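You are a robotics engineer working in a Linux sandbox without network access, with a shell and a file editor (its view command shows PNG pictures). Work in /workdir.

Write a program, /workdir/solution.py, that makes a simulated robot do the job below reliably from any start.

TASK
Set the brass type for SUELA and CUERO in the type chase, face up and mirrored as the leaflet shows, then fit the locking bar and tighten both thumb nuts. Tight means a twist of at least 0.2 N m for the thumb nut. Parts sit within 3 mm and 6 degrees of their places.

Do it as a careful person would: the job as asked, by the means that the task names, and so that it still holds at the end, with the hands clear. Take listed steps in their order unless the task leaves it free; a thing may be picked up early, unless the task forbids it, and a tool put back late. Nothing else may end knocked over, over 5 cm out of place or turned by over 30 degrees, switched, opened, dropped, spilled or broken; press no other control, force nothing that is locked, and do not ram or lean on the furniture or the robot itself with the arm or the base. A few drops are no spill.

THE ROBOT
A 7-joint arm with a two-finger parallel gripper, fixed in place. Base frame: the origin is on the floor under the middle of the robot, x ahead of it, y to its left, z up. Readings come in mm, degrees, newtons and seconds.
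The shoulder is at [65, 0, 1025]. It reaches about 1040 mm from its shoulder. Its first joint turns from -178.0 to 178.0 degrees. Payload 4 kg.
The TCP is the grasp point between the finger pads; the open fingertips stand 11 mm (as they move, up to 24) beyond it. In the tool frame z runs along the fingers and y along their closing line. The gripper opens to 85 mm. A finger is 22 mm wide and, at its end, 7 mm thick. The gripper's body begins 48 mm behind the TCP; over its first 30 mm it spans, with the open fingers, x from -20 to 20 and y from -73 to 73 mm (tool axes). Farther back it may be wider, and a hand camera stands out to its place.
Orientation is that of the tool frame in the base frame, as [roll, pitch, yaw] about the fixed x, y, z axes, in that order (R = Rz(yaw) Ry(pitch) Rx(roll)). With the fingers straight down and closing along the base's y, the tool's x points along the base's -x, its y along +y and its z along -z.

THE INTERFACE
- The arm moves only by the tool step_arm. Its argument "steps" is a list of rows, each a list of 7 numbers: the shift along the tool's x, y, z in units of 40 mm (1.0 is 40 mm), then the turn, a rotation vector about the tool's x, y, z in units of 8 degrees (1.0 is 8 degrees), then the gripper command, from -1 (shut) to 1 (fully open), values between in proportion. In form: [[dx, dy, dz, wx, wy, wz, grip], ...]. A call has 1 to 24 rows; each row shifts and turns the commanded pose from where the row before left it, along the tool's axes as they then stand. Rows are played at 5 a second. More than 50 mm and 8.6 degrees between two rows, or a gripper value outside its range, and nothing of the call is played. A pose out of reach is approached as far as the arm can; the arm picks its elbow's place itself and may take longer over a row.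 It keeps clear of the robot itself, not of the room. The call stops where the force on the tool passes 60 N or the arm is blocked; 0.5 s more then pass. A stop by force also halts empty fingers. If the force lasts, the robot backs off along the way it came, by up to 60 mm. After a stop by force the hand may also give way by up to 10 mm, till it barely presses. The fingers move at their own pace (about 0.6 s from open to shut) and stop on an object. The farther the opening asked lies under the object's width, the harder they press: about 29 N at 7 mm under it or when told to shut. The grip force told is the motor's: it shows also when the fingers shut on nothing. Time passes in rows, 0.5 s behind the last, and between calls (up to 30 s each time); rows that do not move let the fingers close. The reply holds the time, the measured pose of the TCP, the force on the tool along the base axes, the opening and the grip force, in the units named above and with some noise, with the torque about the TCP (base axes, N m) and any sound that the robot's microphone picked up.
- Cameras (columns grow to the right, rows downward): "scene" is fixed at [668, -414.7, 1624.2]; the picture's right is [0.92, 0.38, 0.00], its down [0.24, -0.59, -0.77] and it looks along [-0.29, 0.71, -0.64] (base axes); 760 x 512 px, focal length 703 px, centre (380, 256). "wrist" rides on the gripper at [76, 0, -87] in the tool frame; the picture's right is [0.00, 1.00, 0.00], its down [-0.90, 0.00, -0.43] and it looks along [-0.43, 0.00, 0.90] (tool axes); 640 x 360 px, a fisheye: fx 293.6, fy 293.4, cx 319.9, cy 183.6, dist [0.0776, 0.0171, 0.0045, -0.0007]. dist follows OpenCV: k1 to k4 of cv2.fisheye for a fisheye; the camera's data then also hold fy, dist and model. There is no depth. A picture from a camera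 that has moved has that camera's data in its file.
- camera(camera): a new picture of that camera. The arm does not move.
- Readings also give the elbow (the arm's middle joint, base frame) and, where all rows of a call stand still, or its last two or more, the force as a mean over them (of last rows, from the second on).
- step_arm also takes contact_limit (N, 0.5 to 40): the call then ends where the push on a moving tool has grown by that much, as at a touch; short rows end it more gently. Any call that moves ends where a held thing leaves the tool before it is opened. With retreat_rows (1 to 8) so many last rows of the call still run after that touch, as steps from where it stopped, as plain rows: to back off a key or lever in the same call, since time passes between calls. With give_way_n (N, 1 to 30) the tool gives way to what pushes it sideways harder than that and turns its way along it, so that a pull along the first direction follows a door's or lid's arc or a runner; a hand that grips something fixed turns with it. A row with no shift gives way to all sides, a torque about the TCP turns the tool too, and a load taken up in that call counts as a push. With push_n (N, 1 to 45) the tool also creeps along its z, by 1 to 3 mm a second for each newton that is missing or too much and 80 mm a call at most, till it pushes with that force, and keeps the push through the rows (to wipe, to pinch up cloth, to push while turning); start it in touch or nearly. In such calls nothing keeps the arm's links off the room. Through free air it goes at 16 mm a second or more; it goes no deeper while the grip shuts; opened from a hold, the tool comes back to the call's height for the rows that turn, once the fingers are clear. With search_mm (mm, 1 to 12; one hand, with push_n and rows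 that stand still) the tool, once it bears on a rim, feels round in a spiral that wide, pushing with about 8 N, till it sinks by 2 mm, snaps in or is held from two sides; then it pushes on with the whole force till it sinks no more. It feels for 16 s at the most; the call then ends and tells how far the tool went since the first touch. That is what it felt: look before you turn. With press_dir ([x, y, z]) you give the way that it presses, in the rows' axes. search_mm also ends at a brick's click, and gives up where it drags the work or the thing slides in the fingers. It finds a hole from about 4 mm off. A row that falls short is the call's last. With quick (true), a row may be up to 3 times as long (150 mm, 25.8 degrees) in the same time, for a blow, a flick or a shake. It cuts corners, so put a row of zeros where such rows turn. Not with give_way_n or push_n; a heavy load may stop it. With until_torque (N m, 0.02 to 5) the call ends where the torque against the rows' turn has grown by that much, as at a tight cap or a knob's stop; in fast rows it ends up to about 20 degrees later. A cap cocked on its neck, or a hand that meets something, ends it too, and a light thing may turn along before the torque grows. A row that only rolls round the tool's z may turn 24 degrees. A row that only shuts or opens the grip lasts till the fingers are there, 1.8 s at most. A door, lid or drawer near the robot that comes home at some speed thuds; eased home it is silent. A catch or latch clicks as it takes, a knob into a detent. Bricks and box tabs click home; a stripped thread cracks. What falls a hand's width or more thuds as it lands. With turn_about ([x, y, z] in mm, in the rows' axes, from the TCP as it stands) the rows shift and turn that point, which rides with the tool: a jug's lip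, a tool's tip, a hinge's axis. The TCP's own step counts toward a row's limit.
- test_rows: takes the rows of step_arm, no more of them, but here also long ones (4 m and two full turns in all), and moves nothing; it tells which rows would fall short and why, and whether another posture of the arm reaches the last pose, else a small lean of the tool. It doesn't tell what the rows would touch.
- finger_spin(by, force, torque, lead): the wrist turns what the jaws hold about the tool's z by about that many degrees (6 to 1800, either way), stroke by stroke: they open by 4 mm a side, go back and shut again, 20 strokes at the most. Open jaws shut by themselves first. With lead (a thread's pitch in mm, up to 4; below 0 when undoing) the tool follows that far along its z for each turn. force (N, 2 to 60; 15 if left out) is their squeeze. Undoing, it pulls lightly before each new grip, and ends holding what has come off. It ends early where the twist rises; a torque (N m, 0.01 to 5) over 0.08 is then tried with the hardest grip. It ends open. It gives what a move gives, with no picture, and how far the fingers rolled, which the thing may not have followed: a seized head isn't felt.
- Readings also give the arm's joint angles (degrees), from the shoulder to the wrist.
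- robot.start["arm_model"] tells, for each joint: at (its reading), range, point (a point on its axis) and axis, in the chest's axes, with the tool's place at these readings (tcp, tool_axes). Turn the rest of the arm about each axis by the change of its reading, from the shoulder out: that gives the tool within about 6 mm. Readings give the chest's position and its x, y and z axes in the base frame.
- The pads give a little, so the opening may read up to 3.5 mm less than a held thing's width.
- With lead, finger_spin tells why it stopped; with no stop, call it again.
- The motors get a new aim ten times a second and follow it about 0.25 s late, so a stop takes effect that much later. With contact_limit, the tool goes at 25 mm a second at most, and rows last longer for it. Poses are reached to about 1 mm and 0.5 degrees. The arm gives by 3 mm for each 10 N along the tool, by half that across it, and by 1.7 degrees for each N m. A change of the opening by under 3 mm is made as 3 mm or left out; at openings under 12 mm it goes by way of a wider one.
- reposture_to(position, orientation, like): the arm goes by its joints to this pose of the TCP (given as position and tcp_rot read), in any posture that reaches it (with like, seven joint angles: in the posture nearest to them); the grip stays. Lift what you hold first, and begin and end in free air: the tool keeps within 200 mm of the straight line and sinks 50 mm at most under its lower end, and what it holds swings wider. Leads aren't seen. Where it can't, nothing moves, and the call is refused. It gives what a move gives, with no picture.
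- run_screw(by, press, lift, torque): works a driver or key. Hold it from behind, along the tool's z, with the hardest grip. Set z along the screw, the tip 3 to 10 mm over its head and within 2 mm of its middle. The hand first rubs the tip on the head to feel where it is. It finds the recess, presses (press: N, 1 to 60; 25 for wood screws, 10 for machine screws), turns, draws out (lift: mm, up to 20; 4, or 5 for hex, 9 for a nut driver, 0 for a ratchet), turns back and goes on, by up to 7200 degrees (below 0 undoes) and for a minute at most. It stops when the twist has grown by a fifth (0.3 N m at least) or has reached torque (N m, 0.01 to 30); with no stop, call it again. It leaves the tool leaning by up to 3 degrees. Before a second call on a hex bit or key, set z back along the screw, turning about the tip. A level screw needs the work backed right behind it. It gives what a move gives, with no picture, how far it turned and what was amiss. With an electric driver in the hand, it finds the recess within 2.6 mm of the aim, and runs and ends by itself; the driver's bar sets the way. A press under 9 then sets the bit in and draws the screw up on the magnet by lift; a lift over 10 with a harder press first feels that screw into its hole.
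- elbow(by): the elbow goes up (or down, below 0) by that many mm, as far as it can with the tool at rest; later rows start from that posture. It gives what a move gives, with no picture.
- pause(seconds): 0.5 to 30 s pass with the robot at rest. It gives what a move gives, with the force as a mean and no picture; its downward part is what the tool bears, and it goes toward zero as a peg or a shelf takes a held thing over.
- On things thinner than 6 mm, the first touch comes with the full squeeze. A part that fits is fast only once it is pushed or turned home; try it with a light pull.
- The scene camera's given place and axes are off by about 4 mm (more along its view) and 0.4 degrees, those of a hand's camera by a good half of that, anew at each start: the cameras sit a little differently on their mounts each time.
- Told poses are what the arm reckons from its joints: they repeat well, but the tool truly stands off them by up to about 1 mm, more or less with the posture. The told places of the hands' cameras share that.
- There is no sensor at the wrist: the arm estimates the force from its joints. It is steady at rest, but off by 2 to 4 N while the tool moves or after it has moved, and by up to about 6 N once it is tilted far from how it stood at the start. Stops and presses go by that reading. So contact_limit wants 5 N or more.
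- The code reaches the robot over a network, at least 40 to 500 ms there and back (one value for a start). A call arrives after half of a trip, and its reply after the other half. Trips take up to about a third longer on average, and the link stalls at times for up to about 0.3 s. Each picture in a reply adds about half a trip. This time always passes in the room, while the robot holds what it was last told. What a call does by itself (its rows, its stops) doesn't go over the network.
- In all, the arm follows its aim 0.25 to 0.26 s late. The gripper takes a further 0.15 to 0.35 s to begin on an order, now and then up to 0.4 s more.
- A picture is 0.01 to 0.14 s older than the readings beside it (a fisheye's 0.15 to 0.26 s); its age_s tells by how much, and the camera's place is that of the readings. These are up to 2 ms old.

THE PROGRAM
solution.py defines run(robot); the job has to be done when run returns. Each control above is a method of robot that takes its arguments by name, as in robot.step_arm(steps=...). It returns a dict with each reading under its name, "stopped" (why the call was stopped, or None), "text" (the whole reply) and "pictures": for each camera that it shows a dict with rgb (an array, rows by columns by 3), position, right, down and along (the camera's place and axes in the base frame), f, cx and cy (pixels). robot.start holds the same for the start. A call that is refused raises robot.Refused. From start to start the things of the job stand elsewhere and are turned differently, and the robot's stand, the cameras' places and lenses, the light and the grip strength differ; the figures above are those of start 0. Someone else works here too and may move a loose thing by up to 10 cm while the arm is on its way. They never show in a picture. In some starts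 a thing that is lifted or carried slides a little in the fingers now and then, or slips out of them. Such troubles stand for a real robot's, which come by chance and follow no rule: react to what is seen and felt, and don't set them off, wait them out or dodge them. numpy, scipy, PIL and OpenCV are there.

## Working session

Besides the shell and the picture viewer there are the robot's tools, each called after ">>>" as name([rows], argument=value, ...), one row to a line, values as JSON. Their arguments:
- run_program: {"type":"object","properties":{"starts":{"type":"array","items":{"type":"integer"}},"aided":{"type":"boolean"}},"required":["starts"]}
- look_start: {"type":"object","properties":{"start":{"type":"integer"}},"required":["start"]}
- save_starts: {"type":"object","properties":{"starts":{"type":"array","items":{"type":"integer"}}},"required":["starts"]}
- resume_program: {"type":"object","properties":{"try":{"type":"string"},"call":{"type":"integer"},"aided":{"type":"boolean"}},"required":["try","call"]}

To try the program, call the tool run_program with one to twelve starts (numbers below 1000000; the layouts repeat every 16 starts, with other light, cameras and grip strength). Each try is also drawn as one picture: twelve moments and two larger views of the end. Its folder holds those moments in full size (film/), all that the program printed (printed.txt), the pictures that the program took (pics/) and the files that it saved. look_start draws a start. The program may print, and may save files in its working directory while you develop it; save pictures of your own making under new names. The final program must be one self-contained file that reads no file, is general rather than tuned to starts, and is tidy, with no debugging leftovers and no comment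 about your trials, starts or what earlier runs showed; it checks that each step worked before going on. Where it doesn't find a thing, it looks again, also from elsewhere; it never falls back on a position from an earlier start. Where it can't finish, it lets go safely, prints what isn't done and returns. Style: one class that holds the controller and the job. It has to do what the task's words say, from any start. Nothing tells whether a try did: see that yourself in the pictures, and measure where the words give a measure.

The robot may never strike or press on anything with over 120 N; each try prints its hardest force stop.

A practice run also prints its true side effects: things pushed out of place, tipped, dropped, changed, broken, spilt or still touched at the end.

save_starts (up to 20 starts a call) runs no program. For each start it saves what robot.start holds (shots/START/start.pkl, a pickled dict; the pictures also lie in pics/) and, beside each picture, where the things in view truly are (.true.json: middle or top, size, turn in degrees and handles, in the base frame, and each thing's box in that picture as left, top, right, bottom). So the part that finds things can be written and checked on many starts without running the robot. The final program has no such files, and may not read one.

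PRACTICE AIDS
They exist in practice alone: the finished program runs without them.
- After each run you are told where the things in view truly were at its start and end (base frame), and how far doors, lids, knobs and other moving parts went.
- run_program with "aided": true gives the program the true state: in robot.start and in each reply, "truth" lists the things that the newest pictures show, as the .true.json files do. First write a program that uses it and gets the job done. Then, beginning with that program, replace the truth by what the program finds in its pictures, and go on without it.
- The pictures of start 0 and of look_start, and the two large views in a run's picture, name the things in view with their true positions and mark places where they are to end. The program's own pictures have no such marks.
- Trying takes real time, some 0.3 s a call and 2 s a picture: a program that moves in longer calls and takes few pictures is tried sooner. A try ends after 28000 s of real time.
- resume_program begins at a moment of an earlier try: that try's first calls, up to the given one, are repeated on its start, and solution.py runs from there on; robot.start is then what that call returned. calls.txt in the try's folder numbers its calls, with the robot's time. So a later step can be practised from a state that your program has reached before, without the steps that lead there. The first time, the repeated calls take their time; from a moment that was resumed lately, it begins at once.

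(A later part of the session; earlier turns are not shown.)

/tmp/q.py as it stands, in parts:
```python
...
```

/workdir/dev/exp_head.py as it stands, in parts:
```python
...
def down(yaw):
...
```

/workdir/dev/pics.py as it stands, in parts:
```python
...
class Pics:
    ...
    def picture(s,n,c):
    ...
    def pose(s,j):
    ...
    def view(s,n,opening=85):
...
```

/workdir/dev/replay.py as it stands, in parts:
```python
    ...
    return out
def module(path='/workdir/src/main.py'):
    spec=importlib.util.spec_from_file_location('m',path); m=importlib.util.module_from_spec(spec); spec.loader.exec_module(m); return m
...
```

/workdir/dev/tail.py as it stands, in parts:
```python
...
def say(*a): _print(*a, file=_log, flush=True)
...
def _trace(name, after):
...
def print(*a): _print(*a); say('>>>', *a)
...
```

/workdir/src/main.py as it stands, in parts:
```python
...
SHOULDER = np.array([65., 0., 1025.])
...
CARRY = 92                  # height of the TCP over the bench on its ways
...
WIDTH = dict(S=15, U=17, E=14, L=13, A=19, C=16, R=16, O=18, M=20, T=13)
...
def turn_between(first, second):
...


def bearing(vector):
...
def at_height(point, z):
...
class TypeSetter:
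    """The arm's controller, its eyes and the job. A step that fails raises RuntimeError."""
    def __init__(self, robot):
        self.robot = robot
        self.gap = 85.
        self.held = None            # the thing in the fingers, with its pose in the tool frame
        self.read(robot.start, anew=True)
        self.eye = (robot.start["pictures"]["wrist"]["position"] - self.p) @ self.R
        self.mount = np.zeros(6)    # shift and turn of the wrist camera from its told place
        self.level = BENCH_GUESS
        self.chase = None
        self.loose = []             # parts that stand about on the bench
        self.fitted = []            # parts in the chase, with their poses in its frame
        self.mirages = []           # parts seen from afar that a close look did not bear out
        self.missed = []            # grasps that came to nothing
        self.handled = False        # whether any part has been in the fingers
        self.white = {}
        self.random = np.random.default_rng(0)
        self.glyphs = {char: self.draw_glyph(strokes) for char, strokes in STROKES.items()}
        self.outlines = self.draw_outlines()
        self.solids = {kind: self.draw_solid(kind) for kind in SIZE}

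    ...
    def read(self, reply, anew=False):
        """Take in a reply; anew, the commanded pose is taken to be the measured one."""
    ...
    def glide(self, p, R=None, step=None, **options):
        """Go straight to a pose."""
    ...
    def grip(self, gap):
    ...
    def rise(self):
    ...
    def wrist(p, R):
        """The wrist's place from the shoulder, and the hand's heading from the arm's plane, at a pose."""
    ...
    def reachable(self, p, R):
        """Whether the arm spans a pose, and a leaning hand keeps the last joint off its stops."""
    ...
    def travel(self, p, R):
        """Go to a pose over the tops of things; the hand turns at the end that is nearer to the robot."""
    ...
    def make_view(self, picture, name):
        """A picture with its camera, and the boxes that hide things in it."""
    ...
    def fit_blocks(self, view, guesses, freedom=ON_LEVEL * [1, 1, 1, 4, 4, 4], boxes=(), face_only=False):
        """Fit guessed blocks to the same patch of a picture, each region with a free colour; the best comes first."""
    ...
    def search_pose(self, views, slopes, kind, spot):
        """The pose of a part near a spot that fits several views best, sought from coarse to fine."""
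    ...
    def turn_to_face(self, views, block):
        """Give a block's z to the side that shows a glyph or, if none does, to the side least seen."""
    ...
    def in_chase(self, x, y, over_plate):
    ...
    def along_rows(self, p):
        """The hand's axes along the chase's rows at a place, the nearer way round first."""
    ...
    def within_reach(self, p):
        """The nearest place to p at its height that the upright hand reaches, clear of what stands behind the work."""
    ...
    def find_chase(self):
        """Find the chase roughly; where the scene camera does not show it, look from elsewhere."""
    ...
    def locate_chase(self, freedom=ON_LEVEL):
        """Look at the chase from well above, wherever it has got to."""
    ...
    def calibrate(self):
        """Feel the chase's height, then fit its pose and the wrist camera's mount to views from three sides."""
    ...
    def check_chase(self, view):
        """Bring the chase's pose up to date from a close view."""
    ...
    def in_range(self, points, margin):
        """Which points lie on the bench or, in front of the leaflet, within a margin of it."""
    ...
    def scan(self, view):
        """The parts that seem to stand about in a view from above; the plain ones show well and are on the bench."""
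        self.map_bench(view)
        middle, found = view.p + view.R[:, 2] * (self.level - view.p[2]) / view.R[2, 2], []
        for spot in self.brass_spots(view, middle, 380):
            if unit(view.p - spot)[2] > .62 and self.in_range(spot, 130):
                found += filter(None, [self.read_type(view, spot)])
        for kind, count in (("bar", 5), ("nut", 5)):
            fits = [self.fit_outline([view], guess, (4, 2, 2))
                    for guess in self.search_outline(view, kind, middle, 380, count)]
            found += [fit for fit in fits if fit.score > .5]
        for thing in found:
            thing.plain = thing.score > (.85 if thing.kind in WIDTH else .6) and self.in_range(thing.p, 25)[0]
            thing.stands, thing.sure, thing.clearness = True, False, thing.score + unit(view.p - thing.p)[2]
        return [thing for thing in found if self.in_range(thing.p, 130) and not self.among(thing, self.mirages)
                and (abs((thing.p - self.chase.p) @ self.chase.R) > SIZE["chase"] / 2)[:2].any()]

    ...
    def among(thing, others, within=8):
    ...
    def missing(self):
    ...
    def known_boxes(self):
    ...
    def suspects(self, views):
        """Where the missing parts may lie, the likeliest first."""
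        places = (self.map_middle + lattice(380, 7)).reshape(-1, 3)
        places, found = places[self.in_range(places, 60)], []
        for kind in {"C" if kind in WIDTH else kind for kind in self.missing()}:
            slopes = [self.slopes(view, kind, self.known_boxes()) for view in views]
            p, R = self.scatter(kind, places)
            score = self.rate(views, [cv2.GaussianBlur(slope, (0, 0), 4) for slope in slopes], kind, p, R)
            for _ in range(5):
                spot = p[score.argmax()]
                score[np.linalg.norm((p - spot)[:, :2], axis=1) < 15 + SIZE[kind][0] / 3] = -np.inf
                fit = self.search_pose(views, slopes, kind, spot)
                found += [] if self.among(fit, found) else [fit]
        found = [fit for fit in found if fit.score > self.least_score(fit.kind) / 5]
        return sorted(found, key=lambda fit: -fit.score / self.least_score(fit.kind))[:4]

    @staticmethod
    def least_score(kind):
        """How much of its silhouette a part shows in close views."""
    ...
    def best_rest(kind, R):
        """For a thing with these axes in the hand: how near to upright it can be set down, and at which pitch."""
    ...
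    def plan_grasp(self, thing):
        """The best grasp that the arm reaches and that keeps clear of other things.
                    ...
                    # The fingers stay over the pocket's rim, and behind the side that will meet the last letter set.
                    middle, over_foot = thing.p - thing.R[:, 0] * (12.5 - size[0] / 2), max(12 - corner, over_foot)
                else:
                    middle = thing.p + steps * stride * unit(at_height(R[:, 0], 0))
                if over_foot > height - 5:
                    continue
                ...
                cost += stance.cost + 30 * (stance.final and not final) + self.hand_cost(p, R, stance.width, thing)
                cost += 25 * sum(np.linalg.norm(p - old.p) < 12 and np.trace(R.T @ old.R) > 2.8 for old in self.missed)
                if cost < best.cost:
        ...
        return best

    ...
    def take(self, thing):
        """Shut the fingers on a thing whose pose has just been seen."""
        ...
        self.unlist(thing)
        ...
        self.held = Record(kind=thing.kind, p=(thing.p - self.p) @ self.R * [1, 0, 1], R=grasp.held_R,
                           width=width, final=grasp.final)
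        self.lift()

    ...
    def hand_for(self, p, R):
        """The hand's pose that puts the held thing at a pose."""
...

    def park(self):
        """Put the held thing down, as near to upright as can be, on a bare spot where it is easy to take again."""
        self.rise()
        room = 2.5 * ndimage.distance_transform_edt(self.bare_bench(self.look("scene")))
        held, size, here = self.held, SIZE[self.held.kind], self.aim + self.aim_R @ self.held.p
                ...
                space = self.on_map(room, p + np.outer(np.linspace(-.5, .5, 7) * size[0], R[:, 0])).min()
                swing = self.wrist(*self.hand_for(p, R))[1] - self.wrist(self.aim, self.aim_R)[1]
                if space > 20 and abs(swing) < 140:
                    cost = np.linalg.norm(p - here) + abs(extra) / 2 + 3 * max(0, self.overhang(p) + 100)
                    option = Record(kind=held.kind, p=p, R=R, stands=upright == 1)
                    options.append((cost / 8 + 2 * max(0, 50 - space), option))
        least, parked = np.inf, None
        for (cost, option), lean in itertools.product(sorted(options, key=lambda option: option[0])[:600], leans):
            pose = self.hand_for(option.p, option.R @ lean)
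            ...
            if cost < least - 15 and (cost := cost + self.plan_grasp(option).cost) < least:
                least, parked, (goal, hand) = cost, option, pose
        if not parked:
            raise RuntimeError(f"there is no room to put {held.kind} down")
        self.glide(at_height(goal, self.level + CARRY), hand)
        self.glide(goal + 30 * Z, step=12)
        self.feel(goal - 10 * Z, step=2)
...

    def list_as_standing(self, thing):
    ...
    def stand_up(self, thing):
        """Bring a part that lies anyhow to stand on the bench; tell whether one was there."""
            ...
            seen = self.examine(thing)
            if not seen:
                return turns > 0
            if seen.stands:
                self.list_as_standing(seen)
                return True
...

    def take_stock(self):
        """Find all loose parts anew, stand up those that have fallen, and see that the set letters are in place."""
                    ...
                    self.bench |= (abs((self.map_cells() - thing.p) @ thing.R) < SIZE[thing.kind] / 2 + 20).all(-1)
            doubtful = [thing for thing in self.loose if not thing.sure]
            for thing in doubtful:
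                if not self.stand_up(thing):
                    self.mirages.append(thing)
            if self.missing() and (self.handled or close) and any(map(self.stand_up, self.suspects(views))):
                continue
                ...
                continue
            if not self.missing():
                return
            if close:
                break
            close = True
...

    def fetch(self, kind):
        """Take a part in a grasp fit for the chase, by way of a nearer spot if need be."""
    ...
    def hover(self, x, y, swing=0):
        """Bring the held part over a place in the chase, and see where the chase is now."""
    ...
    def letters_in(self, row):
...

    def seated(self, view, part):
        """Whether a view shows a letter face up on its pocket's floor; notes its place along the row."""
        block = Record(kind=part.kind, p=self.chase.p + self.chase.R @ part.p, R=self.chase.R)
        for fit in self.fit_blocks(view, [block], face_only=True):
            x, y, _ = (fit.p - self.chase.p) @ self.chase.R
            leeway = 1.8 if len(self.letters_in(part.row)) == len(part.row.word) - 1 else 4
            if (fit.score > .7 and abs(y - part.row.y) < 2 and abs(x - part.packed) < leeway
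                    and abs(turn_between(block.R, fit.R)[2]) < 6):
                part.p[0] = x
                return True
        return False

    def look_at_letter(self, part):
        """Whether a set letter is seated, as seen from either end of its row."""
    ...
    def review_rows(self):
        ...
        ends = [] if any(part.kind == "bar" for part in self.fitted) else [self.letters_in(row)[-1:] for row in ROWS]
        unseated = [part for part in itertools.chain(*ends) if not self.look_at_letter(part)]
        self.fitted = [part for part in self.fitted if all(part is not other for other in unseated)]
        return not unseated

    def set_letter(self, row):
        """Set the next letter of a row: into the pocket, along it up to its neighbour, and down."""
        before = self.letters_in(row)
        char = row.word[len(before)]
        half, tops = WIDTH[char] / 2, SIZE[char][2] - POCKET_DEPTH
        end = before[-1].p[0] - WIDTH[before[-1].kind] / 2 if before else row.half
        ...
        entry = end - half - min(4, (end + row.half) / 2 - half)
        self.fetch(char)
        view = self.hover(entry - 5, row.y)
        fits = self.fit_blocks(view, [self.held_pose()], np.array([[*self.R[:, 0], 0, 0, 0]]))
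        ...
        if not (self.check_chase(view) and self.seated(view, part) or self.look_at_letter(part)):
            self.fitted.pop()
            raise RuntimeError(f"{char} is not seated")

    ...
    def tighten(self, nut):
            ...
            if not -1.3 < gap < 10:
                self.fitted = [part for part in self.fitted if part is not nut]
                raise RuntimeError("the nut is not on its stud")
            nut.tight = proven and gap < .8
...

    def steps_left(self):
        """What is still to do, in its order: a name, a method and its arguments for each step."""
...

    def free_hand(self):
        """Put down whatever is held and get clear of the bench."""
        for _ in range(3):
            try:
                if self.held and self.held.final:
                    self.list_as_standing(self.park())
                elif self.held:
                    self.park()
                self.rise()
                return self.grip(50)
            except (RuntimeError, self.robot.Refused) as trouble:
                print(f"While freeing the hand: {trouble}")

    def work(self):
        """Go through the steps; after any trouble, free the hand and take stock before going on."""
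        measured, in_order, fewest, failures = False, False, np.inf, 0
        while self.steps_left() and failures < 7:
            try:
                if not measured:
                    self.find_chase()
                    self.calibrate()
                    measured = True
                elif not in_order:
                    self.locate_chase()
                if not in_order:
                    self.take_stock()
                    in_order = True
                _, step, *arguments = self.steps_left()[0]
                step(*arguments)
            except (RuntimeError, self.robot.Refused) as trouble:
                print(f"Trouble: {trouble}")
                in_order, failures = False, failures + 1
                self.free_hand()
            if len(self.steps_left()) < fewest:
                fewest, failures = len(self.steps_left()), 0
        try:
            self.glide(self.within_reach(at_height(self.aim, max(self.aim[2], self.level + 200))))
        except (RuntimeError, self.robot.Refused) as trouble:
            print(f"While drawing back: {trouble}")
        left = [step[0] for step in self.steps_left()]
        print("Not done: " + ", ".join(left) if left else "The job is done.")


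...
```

View /tmp/v.png

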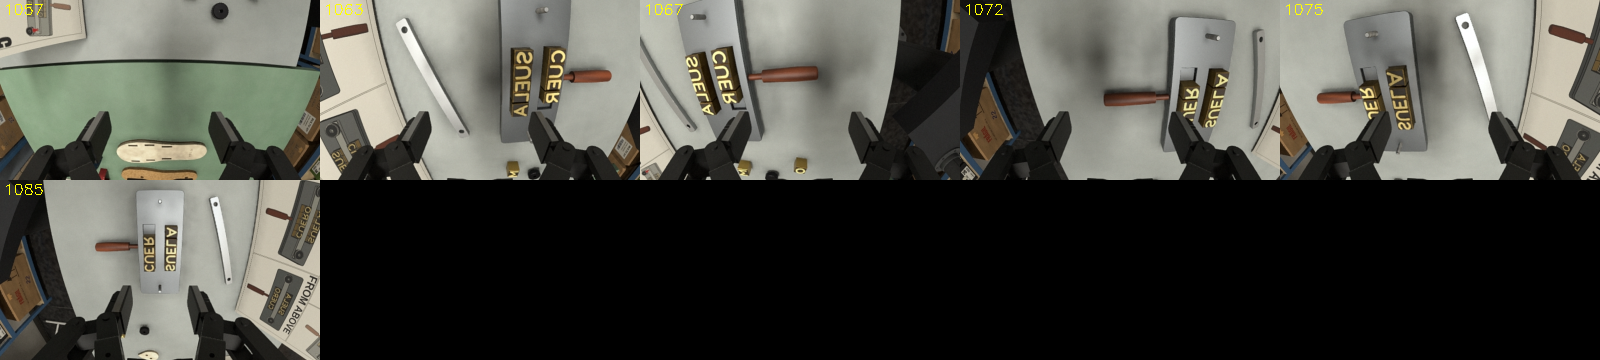

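```bash
cd /workdir && cat > /tmp/p.py <<'E'
import sys; sys.path.insert(0,'/workdir/dev')
from pics import *
m=module(); P=Pics('030_start99',m); T=P.T
T.check_chase(P.view(920,50))
for row,n in zip(m.ROWS,(5,3)):
    x=row.half
    for ch in row.word[:n]:
        c=x-m.WIDTH[ch]/2; x-=m.WIDTH[ch]; T.fitted.append(m.Record(kind=ch,row=row,packed=c,p=np.array([c,row.y,14.])))
true=T.chase.p+T.chase.R@[x-8-2.3,-19,14]; print('true',true,m.bearing(T.chase.R[:,0]))
ims=[]
for ns in ((1063,1067,1072,1075),):
    views=[P.view(n) for n in ns]
    slopes=[T.slopes(v,'C',T.known_boxes()) for v in views]
    for k in 'LCA':
        f=T.search_pose(views,slopes,k,true); print(k,round(f.score),(f.p-true)@T.chase.R,(T.chase.R.T@f.R).round(2).tolist())
        if k=='C': fit=f
    T.turn_to_face(views,fit); fit.stands=False
    g=T.plan_grasp(fit); print('grasp',(g.p-true)@T.chase.R,(T.chase.R.T@g.R).round(2).tolist(),g.width,g.cost)
    th=m.Record(kind='R',p=true,R=T.chase.R,stands=True); g=T.plan_grasp(th); print('grasp true',(g.p-true)@T.chase.R,(T.chase.R.T@g.R).round(2).tolist(),g.width,g.cost,g.final)
E
python3 /tmp/p.py; for s in 96 97 100 101; do echo $s; cat runs/030_start$s/printed.txt; done; sed -n 1030,1075p runs/030_start99/calls.txt | tr '\n' ';'
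```

```text
true [439.69 334.04 763.5 ] -44.91590565308163
L 41 [ 2.51 -0.16  2.8 ] [[-0.04, -0.01, -1.0], [0.02, -1.0, 0.01], [-1.0, -0.02, 0.04]]
C 42 [2.72 0.05 2.13] [[0.05, -0.01, 1.0], [0.01, -1.0, -0.01], [1.0, 0.01, -0.05]]
A 38 [ 3.3  -0.01  1.74] [[-0.0, -0.12, -0.99], [1.0, 0.05, -0.01], [0.05, -0.99, 0.12]]
grasp [-6.3  -1.27 31.51] [[-1.0, 0.01, 0.0], [0.01, 1.0, 0.06], [0.0, 0.06, -1.0]] 20.000000000000004 69.88753805696935
grasp true [-4.5 -0.  24.5] [[-1.0, -0.0, 0.0], [0.0, 1.0, 0.0], [0.0, 0.0, -1.0]] 20.0 50.028920608300076 True
96
Trouble: the fingers missed R
Trouble: the bar does not go onto its studs
The job is done.
97
Trouble: the fingers missed U
The job is done.
100
Trouble: S slipped out of the fingers
Trouble: C is not where it was seen
Trouble: C slipped out of the fingers
Trouble: bar slipped out of the fingers
The job is done.
101
Trouble: S slipped out of the fingers
Trouble: L slipped out of the fingers
The job is done.
1030 2280.9 s pause;1031 2281.3 s camera;1032 2286.3 s step_arm;1033 2287.7 s pause;1034 2288.1 s camera;1035 2294.3 s step_arm;1036 2295.7 s pause;1037 2296.1 s camera;1038 2303.9 s step_arm;1039 2308.6 s step_arm;1040 2310.0 s pause;1041 2310.4 s camera;1042 2312.4 s step_arm;1043 2313.8 s pause;1044 2314.2 s camera;1045 2315.8 s step_arm;1046 2325.8 s reposture_to;1047 2327.2 s step_arm;1048 2328.5 s pause;1049 2329.0 s camera;1050 2330.2 s step_arm;1051 2331.6 s pause;1052 2332.1 s camera;1053 2335.0 s step_arm;1054 2336.2 s step_arm;1055 2337.5 s pause;1056 2337.9 s camera;1057 2339.2 s step_arm;1058 2340.6 s pause;1059 2341.0 s camera;1060 2343.2 s step_arm;1061 2353.2 s reposture_to;1062 2355.3 s step_arm;1063 2356.7 s pause;1064 2357.1 s camera;1065 2358.3 s step_arm;1066 2359.7 s pause;1067 2360.1 s camera;1068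 2363.2 s step_arm;1069 2366.0 s step_arm;1070 2367.4 s pause;1071 2367.8 s camera;1072 2369.9 s step_arm;1073 2371.2 s pause;1074 2371.7 s camera;1075 2373.4 s step_arm;
```

```bash
cd /workdir && ls runs/030_start96/pics | grep scene.png; python3 /tmp/q.py 030_start96 545 700 .5 | tr '\n' ';'
```

```text
000_scene.png
219_scene.png
266_scene.png
487_scene.png
556 [323.8, 616.6, 906.5] [0.306, -0.2996, -0.9037];576 [417.4, 318.5, 909.6] [0.1813, -0.3962, -0.9];587 [418.8, 521.6, 908.1] [0.3068, -0.3003, -0.9031];597 [13.3, 630.6, 909.5] [0.4164, -0.115, -0.9019];608 [305.5, 637.1, 907.9] [0.3062, -0.3057, -0.9016];617 [420.7, 522.6, 917.7] [0.3053, -0.2995, -0.9039];
```

View /tmp/v.png

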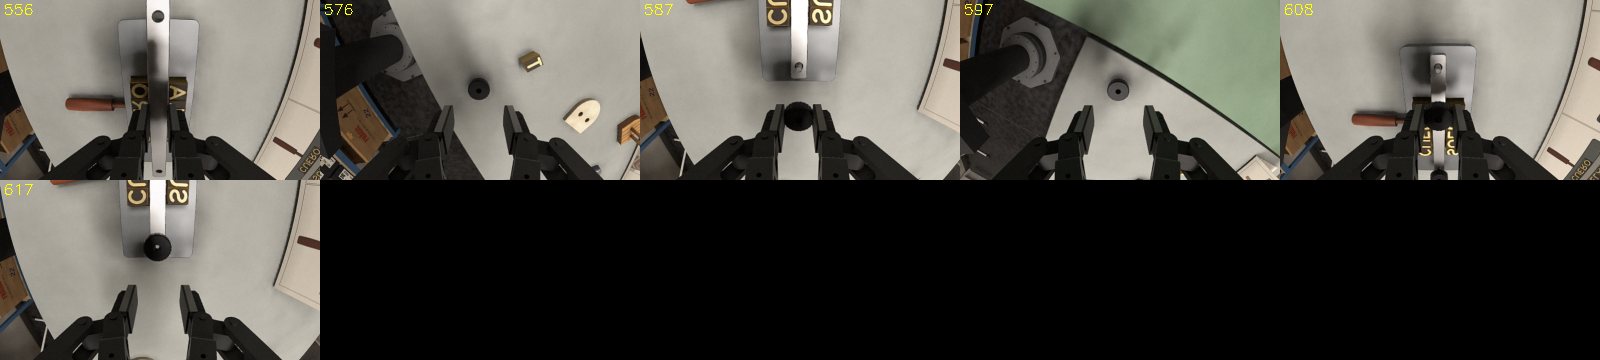

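```bash
cd /workdir && python3 /tmp/q.py 030_start96 436 556 .8 | tr '\n' ';'
```

```text
441 [296.2, 618.4, 915.0] [0.3053, -0.3013, -0.9033];449 [299.9, 615.4, 918.1] [0.302, -0.3086, -0.9019];455 [328.1, 671.0, 907.9] [0.4506, -0.0136, -0.8927];467 [325.1, 617.9, 908.4] [0.3024, -0.3061, -0.9027];498 [338.2, 603.8, 1015.4] [0.3054, -0.3046, -0.9022];504 [236.0, 592.6, 1056.5] [-0.2999, 0.3046, -0.904];508 [360.5, 556.6, 1055.5] [-0.3082, 0.3024, -0.902];511 [479.4, 460.9, 1056.6] [-0.2998, 0.3041, -0.9043];514 [593.9, 347.6, 1056.5] [-0.3039, 0.3038, -0.903];518 [522.3, 406.7, 918.1] [-0.3176, 0.2904, -0.9026];521 [411.2, 280.1, 918.0] [-0.3222, 0.2862, -0.9024];526 [296.2, 379.5, 917.9] [0.3222, -0.2858, -0.9025];530 [407.3, 506.9, 918.1] [0.3282, -0.2826, -0.9014];534 [345.7, 622.5, 918.8] [0.3049, -0.3005, -0.9038];538 [317.5, 597.4, 918.9] [0.3017, -0.3042, -0.9036];544 [331.4, 400.0, 907.7] [0.4287, -0.0363, -0.9027];556 [323.8, 616.6, 906.5] [0.306, -0.2996, -0.9037];
```

View /tmp/v.png

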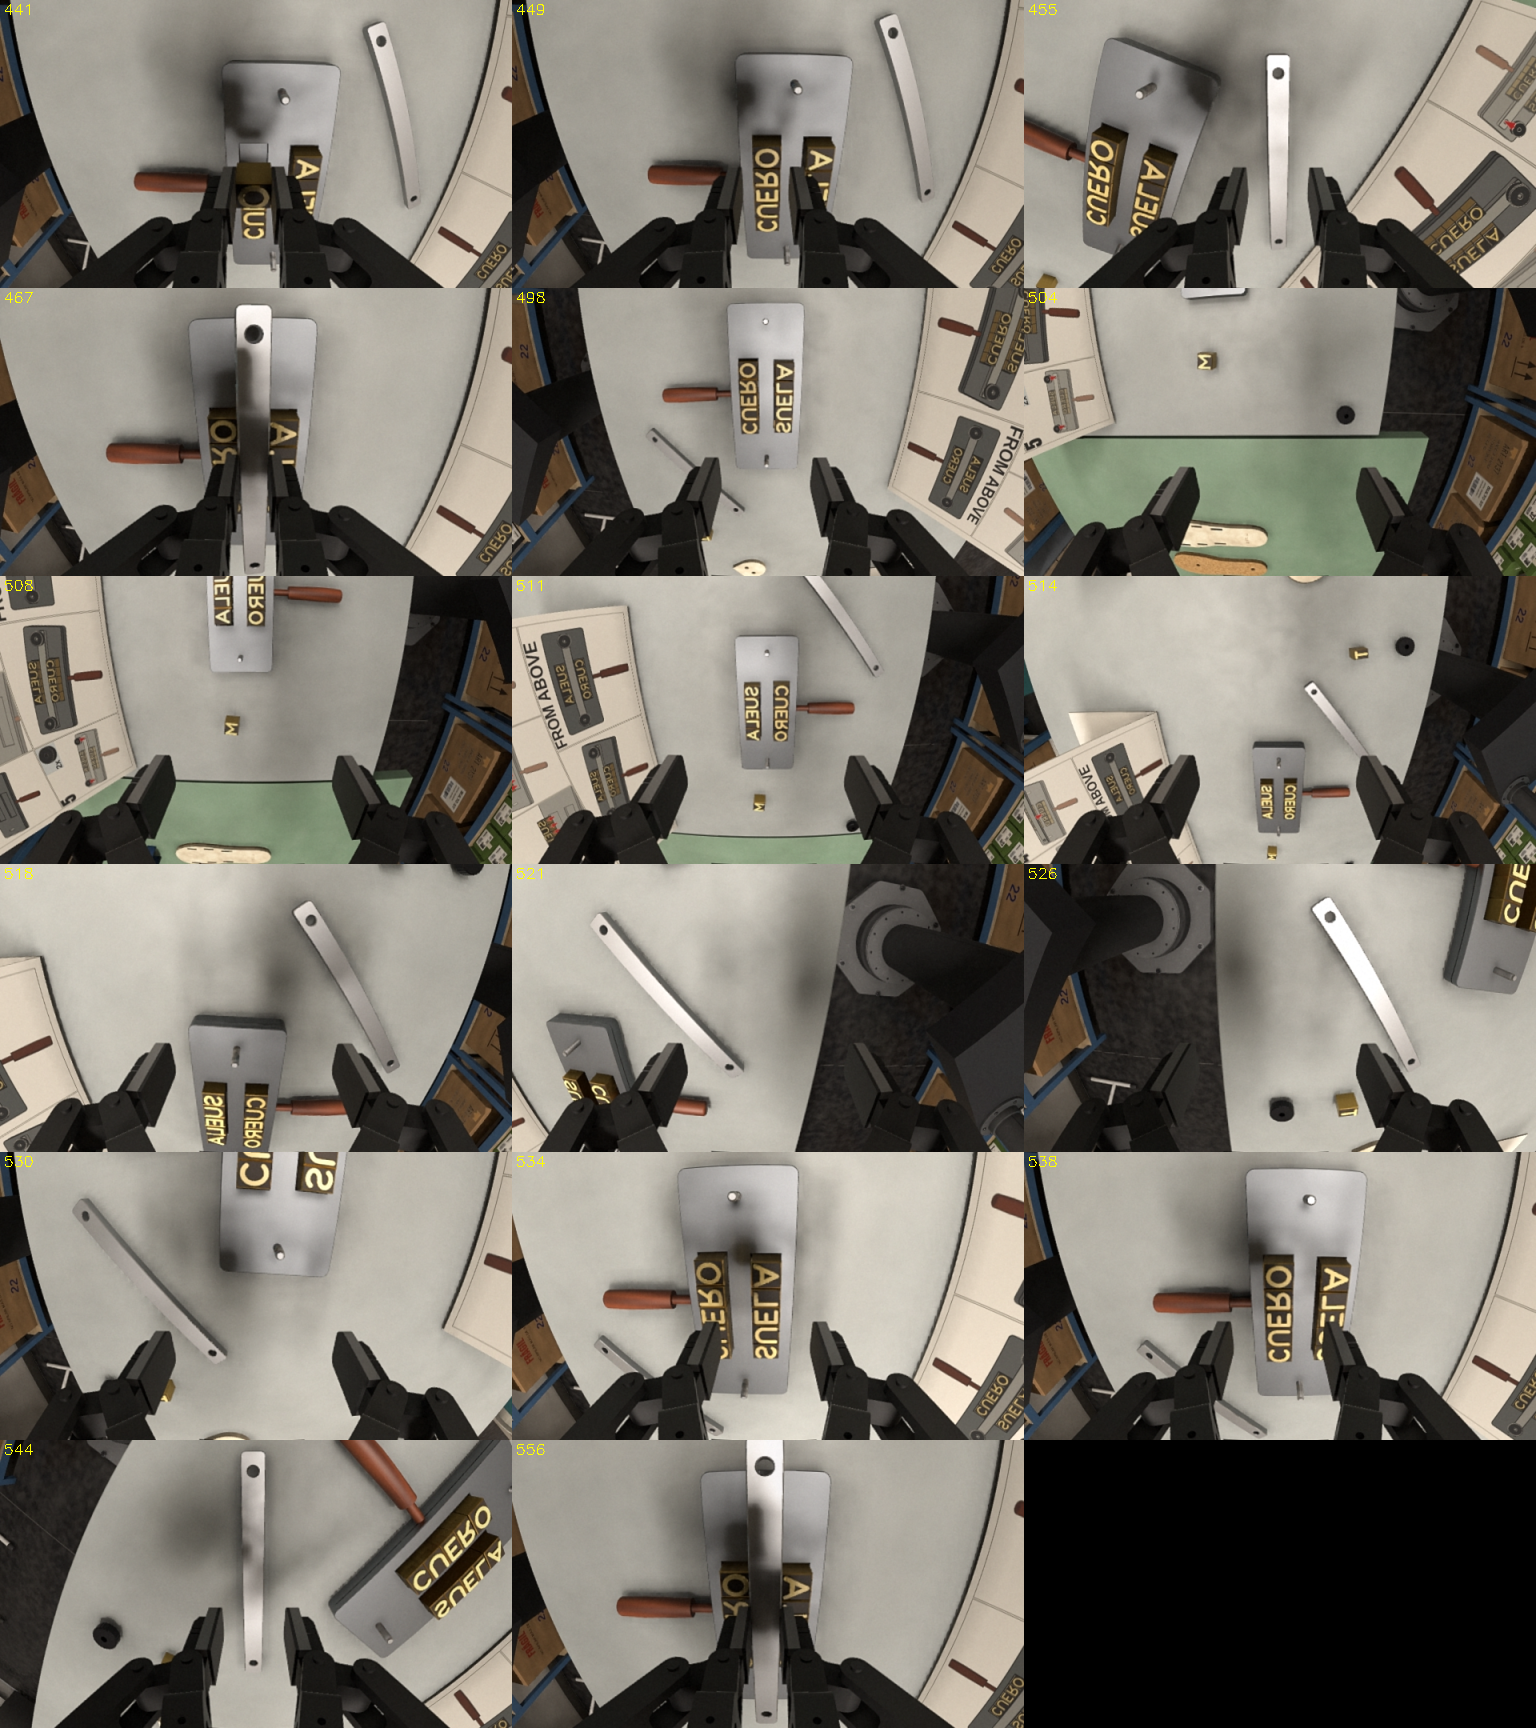

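```bash
cd /workdir && python3 - <<'E'
p='src/main.py'; s=open(p).read()
def rep(a,b):
    global s
    assert s.count(a)==1,(s.count(a),a); s=s.replace(a,b)

# parking
rep('''    def park(self):
        """Put the held thing down, as near to upright as can be, on a bare spot where it is easy to take again."""
        self.rise()
        room =''','''    def plan_parking(self):
        """A bare spot in sight where the held thing rests as near to upright as can be and is easy to take again.

        Returns the thing as it would lie there and the hand's pose for that, or None."""
        room =''')
rep('''        least, parked = np.inf, None
''','''        least, plan = np.inf, None
''')
rep('''                least, parked, (goal, hand) = cost, option, pose
        if not parked:
            raise RuntimeError(f"there is no room to put {held.kind} down")
        self.glide(at_height(goal, self.level + CARRY), hand)
''','''                least, plan = cost, (option, *pose)
        return plan

    def park(self):
        """Put the held thing down on a bare spot or, if none shows wherever the arm stands, where it came from."""
        self.rise()
        plan = self.plan_parking()
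        for R in self.along_rows(self.chase.p):
            if not plan:
                self.travel(self.within_reach(self.in_chase(0, 0, 170)), R)
                plan = self.plan_parking()
        parked, goal, hand = plan or self.held.origin
        move = self.glide if plan else self.travel
        move(at_height(goal, self.level + CARRY), hand)
''')
rep('''                           width=width, final=grasp.final)
''','''                           width=width, final=grasp.final, origin=(thing, grasp.p, grasp.R))
''')

# shallow grasps
rep('''                cost += 25 * sum(np.linalg''','''                cost += 12 * min(lift, max(0, over_foot + 9 - height))  # a shallow grasp is apt to miss
                cost += 25 * sum(np.linalg''')

# suspects
rep('''        return sorted(found, key=lambda fit: -fit.score / self.least_score(fit.kind))[:4]
''','''        found.sort(key=lambda fit: (self.among(fit, self.mirages), -fit.score / self.least_score(fit.kind)))
        return [thing for thing in self.unseated if thing.kind in self.missing()] + found[:4]
''')
rep('''        self.missed = []            # grasps''','''        self.unseated = []          # letters that were last in the chase, but not as they should be
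        self.missed = []            # grasps''')
rep('''            if not seen:
                return turns > 0
''','''            if not seen:
                self.mirages += [] if turns else [thing]
                return turns > 0
''')
rep('''            doubtful = [thing for thing in self.loose if not thing.sure]
            for thing in doubtful:
                if not self.stand_up(thing):
                    self.mirages.append(thing)
''','''            for doubtful in [thing for thing in self.loose if not thing.sure]:
                self.stand_up(doubtful)
''')
rep('''            if not self.missing():
                return
            if close:''','''            if not self.missing():
                self.unseated = []
                return
            if close:''')

# seated
rep('''    def seated(self, view, part):
        """Whether a view shows a letter face up on its pocket's floor; notes its place along the row."""
        block = Record(kind=part.kind, p=self.chase.p + self.chase.R @ part.p, R=self.chase.R)
        for fit in self.fit_blocks(view, [block], face_only=True):
            x, y, _ = (fit.p - self.chase.p) @ self.chase.R
            leeway = 1.8 if len(self.letters_in(part.row)) == len(part.row.word) - 1 else 4
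            if (fit.score > .7 and abs(y - part.row.y) < 2 and abs(x - part.packed) < leeway
                    and abs(turn_between(block.R, fit.R)[2]) < 6):
                part.p[0] = x
                return True
        return False
''','''    def unfit(self, part):
        """Strike a part off those in the chase; returns it as a loose thing at its place there."""
        self.fitted = [other for other in self.fitted if other is not part]
        return Record(kind=part.kind, p=self.chase.p + self.chase.R @ part.p, R=self.chase.R, stands=False)

    def seated(self, view, part):
        """Whether a view shows a letter face up on its pocket's floor; notes its place along the row."""
        for short in (0, 3):
            block = Record(kind=part.kind, p=self.chase.p + self.chase.R @ (part.p - short * X), R=self.chase.R)
            for fit in self.fit_blocks(view, [block], face_only=True):
                x, y, _ = (fit.p - self.chase.p) @ self.chase.R
                if (fit.score > .7 and abs(y - part.row.y) < 2 and abs(x - part.packed) < 4
                        and abs(turn_between(block.R, fit.R)[2]) < 6):
                    part.p[0] = x
                    return True
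        return False
''')
rep('''        unseated = [part for part in itertools.chain(*ends) if not self.look_at_letter(part)]
        self.fitted = [part for part in self.fitted if all(part is not other for other in unseated)]
        return not unseated

    def set_letter(self, row):
        """Set the next letter of a row: into the pocket, along it up to its neighbour, and down."""
        before = self.letters_in(row)
        char = row.word[len(before)]
''','''        unseated = [self.unfit(part) for part in itertools.chain(*ends) if not self.look_at_letter(part)]
        self.unseated += unseated
        return not unseated

    def fetch_letter(self, row):
        """Take the next letter of a row or, if the one before it leaves too little room for the last, that one."""
        before = self.letters_in(row)
        if len(before) < len(row.word) - 1 or before[-1].packed - before[-1].p[0] < 1.8:
            return self.fetch(row.word[len(before)])
        letter = self.unfit(before[-1])
        self.unseated.append(letter)
        self.take(Record(kind=letter.kind, p=letter.p, R=letter.R, stands=True))
        self.unseated.pop()
        if not self.held.final:
            raise RuntimeError(f"{letter.kind} could not be taken upright")

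    def set_letter(self, row):
        """Set a letter of a row: into the pocket, along it up to its neighbour, and down."""
        self.fetch_letter(row)
        before, char = self.letters_in(row), self.held.kind
''')
rep('''        self.fetch(char)
        view = self.hover(entry''','''        view = self.hover(entry''')
rep('''            self.fitted.pop()
            raise RuntimeError(f"{char} is not seated")''','''            self.unseated.append(self.unfit(part))
            raise RuntimeError(f"{char} is not seated")''')
rep('''                self.fitted = [part for part in self.fitted if part is not nut]
''','''                self.unfit(nut)
''')

# the main loop
a=s.index('    def free_hand(self):'); b=s.index('        left = [step[0] for step')
s=s[:a]+'''    def free_hand(self):
        """Put down whatever is held and get clear of the bench."""
        if self.held and self.held.final:
            self.list_as_standing(self.park())
        elif self.held:
            self.park()
        self.rise()
        self.grip(50)

    def draw_back(self):
        """End with the hand empty and well above the work."""
        for _ in range(3):
            try:
                self.free_hand()
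                self.glide(self.within_reach(at_height(self.aim, max(self.aim[2], self.level + 200))))
                return
            except (RuntimeError, self.robot.Refused) as trouble:
                print(f"While drawing back: {trouble}")

    def work(self):
        """Go through the steps; after any trouble, free the hand and take stock before going on."""
        measured, in_order, fewest, tries = False, False, np.inf, 0
        while self.steps_left() and tries < 9:
            tries += 1
            try:
                if not measured:
                    self.find_chase()
                    self.calibrate()
                    measured = True
                elif not in_order:
                    self.free_hand()
                    self.locate_chase()
                if not in_order:
                    self.take_stock()
                    in_order = True
                _, step, *arguments = self.steps_left()[0]
                step(*arguments)
            except (RuntimeError, self.robot.Refused) as trouble:
                print(f"Trouble: {trouble}")
                in_order = False
            if len(self.steps_left()) < fewest:
                fewest, tries = len(self.steps_left()), 0
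        self.draw_back()
'''+s[b:]
open(p,'w').write(s)
E
awk 'length>120' src/main.py; diff dev/main_v029.py src/main.py | head -300 | grep -c '^[<>]'; python3 -m pyflakes src/main.py 2>/dev/null
```

```text
126
```

```bash
cd /workdir && python3 - <<'E'
p='src/main.py'; s=open(p).read()
def rep(a,b,n=1):
    global s
    assert s.count(a)==n,(s.count(a),a); s=s.replace(a,b)
rep('''# parts seen from afar that a close look did not bear out''','''# parts seen or suspected from afar that a close look did not bear out''')
rep('''        return [thing for thing in found if self.in_range(thing.p, 130) and not self.among(thing, self.mirages)
''','''        misread = [thing for thing in self.mirages if thing.stands]
        return [thing for thing in found if self.in_range(thing.p, 130) and not self.among(thing, misread)
''')
rep('''        self.chase = None
''','''        self.chase = None
        self.map_middle, self.back, self.depth = SHOULDER, X, np.inf    # the open bench ends that far back
''')
rep('except (RuntimeError, self.robot.Refused) as trouble','except (RuntimeError, ValueError, self.robot.Refused) as trouble',2)
open(p,'w').write(s)
E
cat > /tmp/p.py <<'E'
import sys; sys.path.insert(0,'/workdir/dev')
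from pics import *
m=module(); P=Pics('030_start99',m); T=P.T
views=[P.view(n) for n in (451,454,459,462)]
mid=np.mean([P.pose(P.picture(n,'wrist'))[0] for n in (451,454,459,462)],0); print(mid)
slopes=[T.slopes(v,'C',T.known_boxes()) for v in views]
f=T.search_pose(views,slopes,'L',mid); T.turn_to_face(views,f); print(f.p,f.R,f.score)
g=T.plan_grasp(f); print(g.p,g.R,g.cost,T.wrist(g.p,g.R))
T.held=m.Record(kind='L',p=(f.p-g.p)@g.R*[1,0,1],R=g.held_R,width=g.width,final=False); print('rest',T.best_rest('L',g.held_R))
T.aim,T.aim_R=m.at_height(g.p,832),g.R
for n in (471,442,0):
    T.look=lambda name:T.make_view(P.picture(n,'scene'),'scene')
    r=T.plan_parking(); print(n,r and (r[0].p,r[1],T.wrist(r[1],r[2])))
    if n==471:
        for R in T.along_rows(T.chase.p): print(T.wrist(T.chase.p,R))
        T.aim,T.aim_R=T.within_reach(T.in_chase(0,0,170)),T.along_rows(T.chase.p)[0]
E
python3 /tmp/p.py
```

```text
[327.65 532.57 831.42]
[328.73 532.27 749.23] [[ 0.04  0.47 -0.88]
 [-0.03  0.88  0.47]
 [ 1.    0.01  0.05]] 130.34228411075136
[316.48 538.57 772.28] [[-0.72  0.47  0.51]
 [ 0.39  0.88 -0.26]
 [-0.57  0.01 -0.82]] 41.49667516979027 (array([ 93.33, 619.88,   1.2 ]), np.float64(69.96612530274308))
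rest (1, np.float64(52.130397155461075))
471 None
(array([398.84, 336.55,  34.5 ]), np.float64(94.97358759881376))
(array([398.84, 336.55,  34.5 ]), np.float64(-85.02641240118624))
442 (array([626.8 , 231.85, 751.5 ]), array([637.  , 211.99, 766.4 ]), (array([683.81,  -5.69, -68.3 ]), np.float64(117.66358494713359)))
0 (array([646.8 , 211.85, 751.5 ]), array([646.71, 189.52, 766.4 ]), (array([580.72, -55.19, -68.3 ]), np.float64(95.19829904483919)))
```

```bash
cd /workdir && python3 - <<'E'
p='src/main.py'; s=open(p).read()
def rep(a,b,n=1):
    global s
    assert s.count(a)==n,(s.count(a),a); s=s.replace(a,b)
rep('''                swing = self.wrist(*self.hand_for(p, R))[1] - self.wrist(self.aim, self.aim_R)[1]
                if space > 20 and abs(swing) < 140:
''','''                pose = self.hand_for(p, R)
                swing = self.wrist(*pose)[1] - self.wrist(self.aim, self.aim_R)[1]
                if space > 20 and abs(swing) < 140 and self.reachable(*pose):
''')
open(p,'w').write(s)
E
time python3 /tmp/p.py | tail -5; grep -n "def plan_parking" -A48 src/main.py
```

```text
471 None
(array([398.84, 336.55,  34.5 ]), np.float64(94.97358759881376))
(array([398.84, 336.55,  34.5 ]), np.float64(-85.02641240118624))
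442 (array([626.8 , 231.85, 751.5 ]), array([637.  , 211.99, 766.4 ]), (array([683.81,  -5.69, -68.3 ]), np.float64(117.66358494713359)))
0 (array([646.8 , 211.85, 751.5 ]), array([646.71, 189.52, 766.4 ]), (array([580.72, -55.19, -68.3 ]), np.float64(95.19829904483919)))
1093:    def plan_parking(self):
1094-        """A bare spot in sight where the held thing rests as near to upright as can be and is easy to take again.
1095-
1096-        Returns the thing as it would lie there and the hand's pose for that, or None."""
1097-        room = 2.5 * ndimage.distance_transform_edt(self.bare_bench(self.look("scene")))
1098-        held, size, here = self.held, SIZE[self.held.kind], self.aim + self.aim_R @ self.held.p
1099-        upright, pitch = self.best_rest(held.kind, held.R)
1100-        # A bar that would stand on its edge is leant over so far that it settles on its broad side.
1101-        leans = [turn(X, lean) for lean in ((38, -38) if held.kind == "bar" and not upright else (0,))]
1102-        lying = hand_axes(bearing(self.aim_R[:, 0]), pitch) @ held.R
1103-        options = []
1104-        for p in (at_height(self.map_middle, self.level + abs(lying[2]) @ size / 2) + lattice(300, 20)).reshape(-1, 3):
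1105-            for extra in range(-100, 101, 25) if 340 < np.hypot(*(p - SHOULDER)[:2]) < 660 else ():
1106-                R = turn(Z, bearing(p - SHOULDER) - bearing(here - SHOULDER) + extra) @ lying
1107-                space = self.on_map(room, p + np.outer(np.linspace(-.5, .5, 7) * size[0], R[:, 0])).min()
1108-                pose = self.hand_for(p, R)
1109-                swing = self.wrist(*pose)[1] - self.wrist(self.aim, self.aim_R)[1]
1110-                if space > 20 and abs(swing) < 140 and self.reachable(*pose):
1111-                    cost = np.linalg.norm(p - here) + abs(extra) / 2 + 3 * max(0, self.overhang(p) + 100)
1112-                    option = Record(kind=held.kind, p=p, R=R, stands=upright == 1)
1113-                    options.append((cost / 8 + 2 * max(0, 50 - space), option))
1114-        least, plan = np.inf, None
1115-        for (cost, option), lean in itertools.product(sorted(options, key=lambda option: option[0])[:600], leans):
1116-            pose = self.hand_for(option.p, option.R @ lean)
1117-            cost += self.hand_cost(*pose, held.width)
1118-            if cost < least - 15 and (cost := cost + self.plan_grasp(option).cost) < least:
1119-                least, plan = cost, (option, *pose)
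1120-        return plan
1121-
1122-    def park(self):
1123-        """Put the held thing down on a bare spot or, if none shows wherever the arm stands, where it came from."""
1124-        self.rise()
1125-        plan = self.plan_parking()
1126-        for R in self.along_rows(self.chase.p):
1127-            if not plan:
1128-                self.travel(self.within_reach(self.in_chase(0, 0, 170)), R)
1129-                plan = self.plan_parking()
1130-        parked, goal, hand = plan or self.held.origin
1131-        move = self.glide if plan else self.travel
1132-        move(at_height(goal, self.level + CARRY), hand)
1133-        self.glide(goal + 30 * Z, step=12)
1134-        self.feel(goal - 10 * Z, step=2)
1135-        self.let_go()
1136-        return parked
1137-
1138-    def list_as_standing(self, thing):
1139-        thing.stands, thing.sure, thing.plain, thing.clearness = True, True, True, np.inf
1140-        self.loose.append(thing)
1141-
real	0m6.579s
user	0m6.581s
sys	0m0.220s
```

```bash
cd /workdir && python3 - <<'E'
p='src/main.py'; s=open(p).read()
def rep(a,b,n=1):
    global s
    assert s.count(a)==n,(s.count(a),a); s=s.replace(a,b)
rep('''        for R in self.along_rows(self.chase.p):
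            if not plan:
                self.travel(self.within_reach(self.in_chase(0, 0, 170)), R)
                plan = self.plan_parking()
''','''        for x in (-120, 120):
            if not plan:
                above = self.within_reach(self.in_chase(x, 0, 170))
                self.travel(above, self.along_rows(above)[0])
                plan = self.plan_parking()
''')
open(p,'w').write(s)
E
cat > dev/tail_force.py <<'E'

# ---- development only: exercise the rare recoveries
_feel = TypeSetter.feel; _done = set()
def feel(T, p, R=None, step=1.5, limit=6):
    if limit == 12 and T.held and T.held.kind in 'LR' and T.held.kind not in _done:
        _done.add(T.held.kind); p = p - (2.8 if T.held.kind == 'L' else 6.5) * T.chase.R[:, 0]; say('FORCED short', T.held.kind)
    return _feel(T, p, R, step, limit)
TypeSetter.feel = feel
_pp = TypeSetter.plan_parking; _n = [0]
def plan_parking(T):
    _n[0] += 1; r = _pp(T); say('plan_parking', _n[0], r and r[0].p, 'at', T.aim)
    return None if _n[0] in (1, 2, 3, 4) else r
TypeSetter.plan_parking = plan_parking
_trace('fetch_letter', lambda T, a, r: T.held.kind)
E
cat src/main.py dev/tail.py dev/tail_force.py > solution.py; cp src/main.py dev/main_v031.py; python3 -c "import ast;ast.parse(open('solution.py').read())"
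```

```text
(no output)
```

>>> run_program(starts=[99,98,101], aided=true)

```text
start 99: the program ran to its end; ended at 2568 s after 1263 calls; force stops 0; side effects: none; picture: runs/031_start99/film.png
truly, at the start (base frame, mm): letter s type middle [511.0, 130.0, 752.0], turned 129.0 degrees; letter u type middle [287.0, 254.0, 752.0], turned -89.0 degrees; letter e type middle [559.0, 246.0, 752.0], turned -44.0 degrees; letter l type middle [423.0, 470.0, 752.0], turned -146.0 degrees; letter a type middle [667.0, 329.0, 752.0], turned 24.0 degrees; letter c type middle [388.0, 489.0, 752.0], turned -155.0 degrees; letter u type middle [796.0, 229.0, 752.0], turned 105.0 degrees; letter e type middle [221.0, 370.0, 752.0], turned 119.0 degrees; letter r type middle [391.0, 156.0, 752.0], turned 85.0 degrees; letter o type middle [277.0, 390.0, 752.0], turned 116.0 degrees; locking bar middle [548.0, 427.0, 744.0], turned -26.0 degrees; thumb nut middle [302.0, 438.0, 747.0], turned 7.0 degrees; thumb nut middle [594.0, 148.0, 747.0], turned -16.0 degrees; letter t type middle [559.0, 92.0, 752.0], turned -35.0 degrees; type chase middle [433.0, 306.0, 760.0], turned -45.0 degrees; heel lift middle [690.0, 64.0, 744.0], turned -10.0 degrees
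truly, at the end (base frame, mm): letter s type middle [499.0, 326.0, 764.0], turned 135.0 degrees; letter u type middle [488.0, 337.0, 764.0], turned -45.0 degrees; letter e type middle [477.0, 348.0, 764.0], turned -45.0 degrees; letter l type middle [467.0, 359.0, 764.0], turned -45.0 degrees; letter a type middle [456.0, 370.0, 764.0], turned -45.0 degrees; letter c type middle [473.0, 299.0, 764.0], turned -45.0 degrees; letter u type middle [461.0, 311.0, 764.0], turned -45.0 degrees; letter e type middle [450.0, 322.0, 764.0], turned -45.0 degrees; letter r type middle [440.0, 332.0, 764.0], turned -45.0 degrees; letter o type middle [427.0, 345.0, 764.0], turned 134.0 degrees; locking bar middle [462.0, 336.0, 763.0], turned -45.0 degrees; thumb nut middle [519.0, 279.0, 775.0], turned -47.0 degrees; thumb nut middle [406.0, 393.0, 775.0], turned -23.0 degrees; type chase middle [433.0, 306.0, 760.0], turned -45.0 degrees; letter m type middle [346.0, 474.0, 752.0], turned -51.0 degrees; leaflet middle [634.0, 569.0, 873.0], turned -44.0 degrees
Trouble: U slipped out of the fingers
Trouble: the fingers missed R
Trouble: R is not seated
Trouble: R slipped out of the fingers
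The job is done.

start 98: the program ran to its end; ended at 1335 s after 812 calls; force stops 0; side effects: none; picture: runs/031_start98/film.png
truly, at the start (base frame, mm): letter s type middle [333.0, 260.0, 752.0], turned 39.0 degrees; letter u type middle [195.0, 473.0, 752.0], turned 108.0 degrees; letter e type middle [723.0, 341.0, 752.0], turned 148.0 degrees; letter l type middle [457.0, 526.0, 752.0], turned -129.0 degrees; letter a type middle [303.0, 293.0, 752.0], turned 60.0 degrees; letter c type middle [511.0, 512.0, 752.0], turned -77.0 degrees; letter u type middle [451.0, 236.0, 752.0], turned 122.0 degrees; letter e type middle [230.0, 439.0, 752.0], turned -37.0 degrees; letter r type middle [579.0, 312.0, 752.0], turned 86.0 degrees; letter o type middle [273.0, 480.0, 752.0], turned -54.0 degrees; locking bar middle [610.0, 415.0, 744.0], turned 131.0 degrees; thumb nut middle [144.0, 490.0, 747.0], turned -127.0 degrees; thumb nut middle [478.0, 299.0, 747.0], turned 1.0 degrees; heel lift middle [652.0, 56.0, 744.0], turned -115.0 degrees; letter t type middle [523.0, 198.0, 752.0], turned -35.0 degrees; heel lift middle [655.0, 170.0, 744.0], turned -10.0 degrees
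truly, at the end (base frame, mm): letter s type middle [464.0, 432.0, 764.0], turned 135.0 degrees; letter u type middle [426.0, 417.0, 764.0], turned -45.0 degrees; letter e type middle [415.0, 428.0, 764.0], turned -45.0 degrees; letter l type middle [432.0, 464.0, 764.0], turned -45.0 degrees; letter a type middle [420.0, 476.0, 764.0], turned -45.0 degrees; letter c type middle [438.0, 405.0, 764.0], turned -45.0 degrees; letter u type middle [453.0, 444.0, 764.0], turned -45.0 degrees; letter e type middle [442.0, 455.0, 764.0], turned -45.0 degrees; letter r type middle [405.0, 438.0, 764.0], turned -45.0 degrees; letter o type middle [391.0, 452.0, 764.0], turned 135.0 degrees; locking bar middle [428.0, 442.0, 763.0], turned 135.0 degrees; thumb nut middle [485.0, 386.0, 775.0], turned 172.0 degrees; thumb nut middle [371.0, 499.0, 775.0], turned -20.0 degrees; type chase middle [398.0, 412.0, 760.0], turned -45.0 degrees; letter m type middle [311.0, 580.0, 752.0], turned -51.0 degrees; leaflet middle [565.0, 667.0, 873.0], turned -45.0 degrees
Trouble: R is not seated
The job is done.

start 101: the program ran to its end; ended at 2288 s after 1157 calls; force stops 0; side effects: none; picture: runs/031_start101/film.png
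truly, at the start (base frame, mm): letter s type middle [583.0, 325.0, 752.0], turned 142.0 degrees; letter u type middle [254.0, 537.0, 752.0], turned 143.0 degrees; letter e type middle [481.0, 338.0, 752.0], turned -33.0 degrees; letter l type middle [298.0, 727.0, 752.0], turned 66.0 degrees; letter a type middle [374.0, 260.0, 752.0], turned -28.0 degrees; letter c type middle [216.0, 483.0, 752.0], turned -87.0 degrees; letter u type middle [220.0, 316.0, 752.0], turned -118.0 degrees; letter e type middle [176.0, 336.0, 752.0], turned 7.0 degrees; letter r type middle [406.0, 297.0, 752.0], turned -77.0 degrees; letter o type middle [255.0, 293.0, 752.0], turned 123.0 degrees; locking bar middle [364.0, 559.0, 744.0], turned 132.0 degrees; thumb nut middle [214.0, 649.0, 747.0], turned -92.0 degrees; thumb nut middle [513.0, 408.0, 747.0], turned -120.0 degrees; letter t type middle [453.0, 198.0, 752.0], turned -35.0 degrees; heel lift middle [584.0, 170.0, 744.0], turned -10.0 degrees; type chase middle [327.0, 412.0, 760.0], turned -45.0 degrees
truly, at the end (base frame, mm): letter s type middle [393.0, 432.0, 764.0], turned -45.0 degrees; letter u type middle [382.0, 444.0, 764.0], turned -45.0 degrees; letter e type middle [371.0, 455.0, 764.0], turned -45.0 degrees; letter l type middle [362.0, 465.0, 764.0], turned -45.0 degrees; letter a type middle [349.0, 478.0, 764.0], turned -45.0 degrees; letter c type middle [367.0, 405.0, 764.0], turned -45.0 degrees; letter u type middle [355.0, 417.0, 764.0], turned -45.0 degrees; letter e type middle [344.0, 428.0, 764.0], turned -45.0 degrees; letter r type middle [334.0, 439.0, 764.0], turned -45.0 degrees; letter o type middle [321.0, 451.0, 764.0], turned -45.0 degrees; locking bar middle [357.0, 443.0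, 763.0], turned 135.0 degrees; thumb nut middle [413.0, 386.0, 775.0], turned -151.0 degrees; thumb nut middle [300.0, 499.0, 775.0], turned -144.0 degrees; type chase middle [327.0, 412.0, 760.0], turned -45.0 degrees; letter m type middle [240.0, 580.0, 752.0], turned -51.0 degrees; leaflet middle [554.0, 614.0, 873.0], turned -47.0 degrees
Trouble: U slipped out of the fingers
Trouble: U slipped out of the fingers
Trouble: stopped in row 1: the held thing left the tool; the commanded pose is now the measured one
Trouble: stopped in row 1: the held thing left the tool; the commanded pose is now the measured one
Trouble: R is not seated
The job is done.
```

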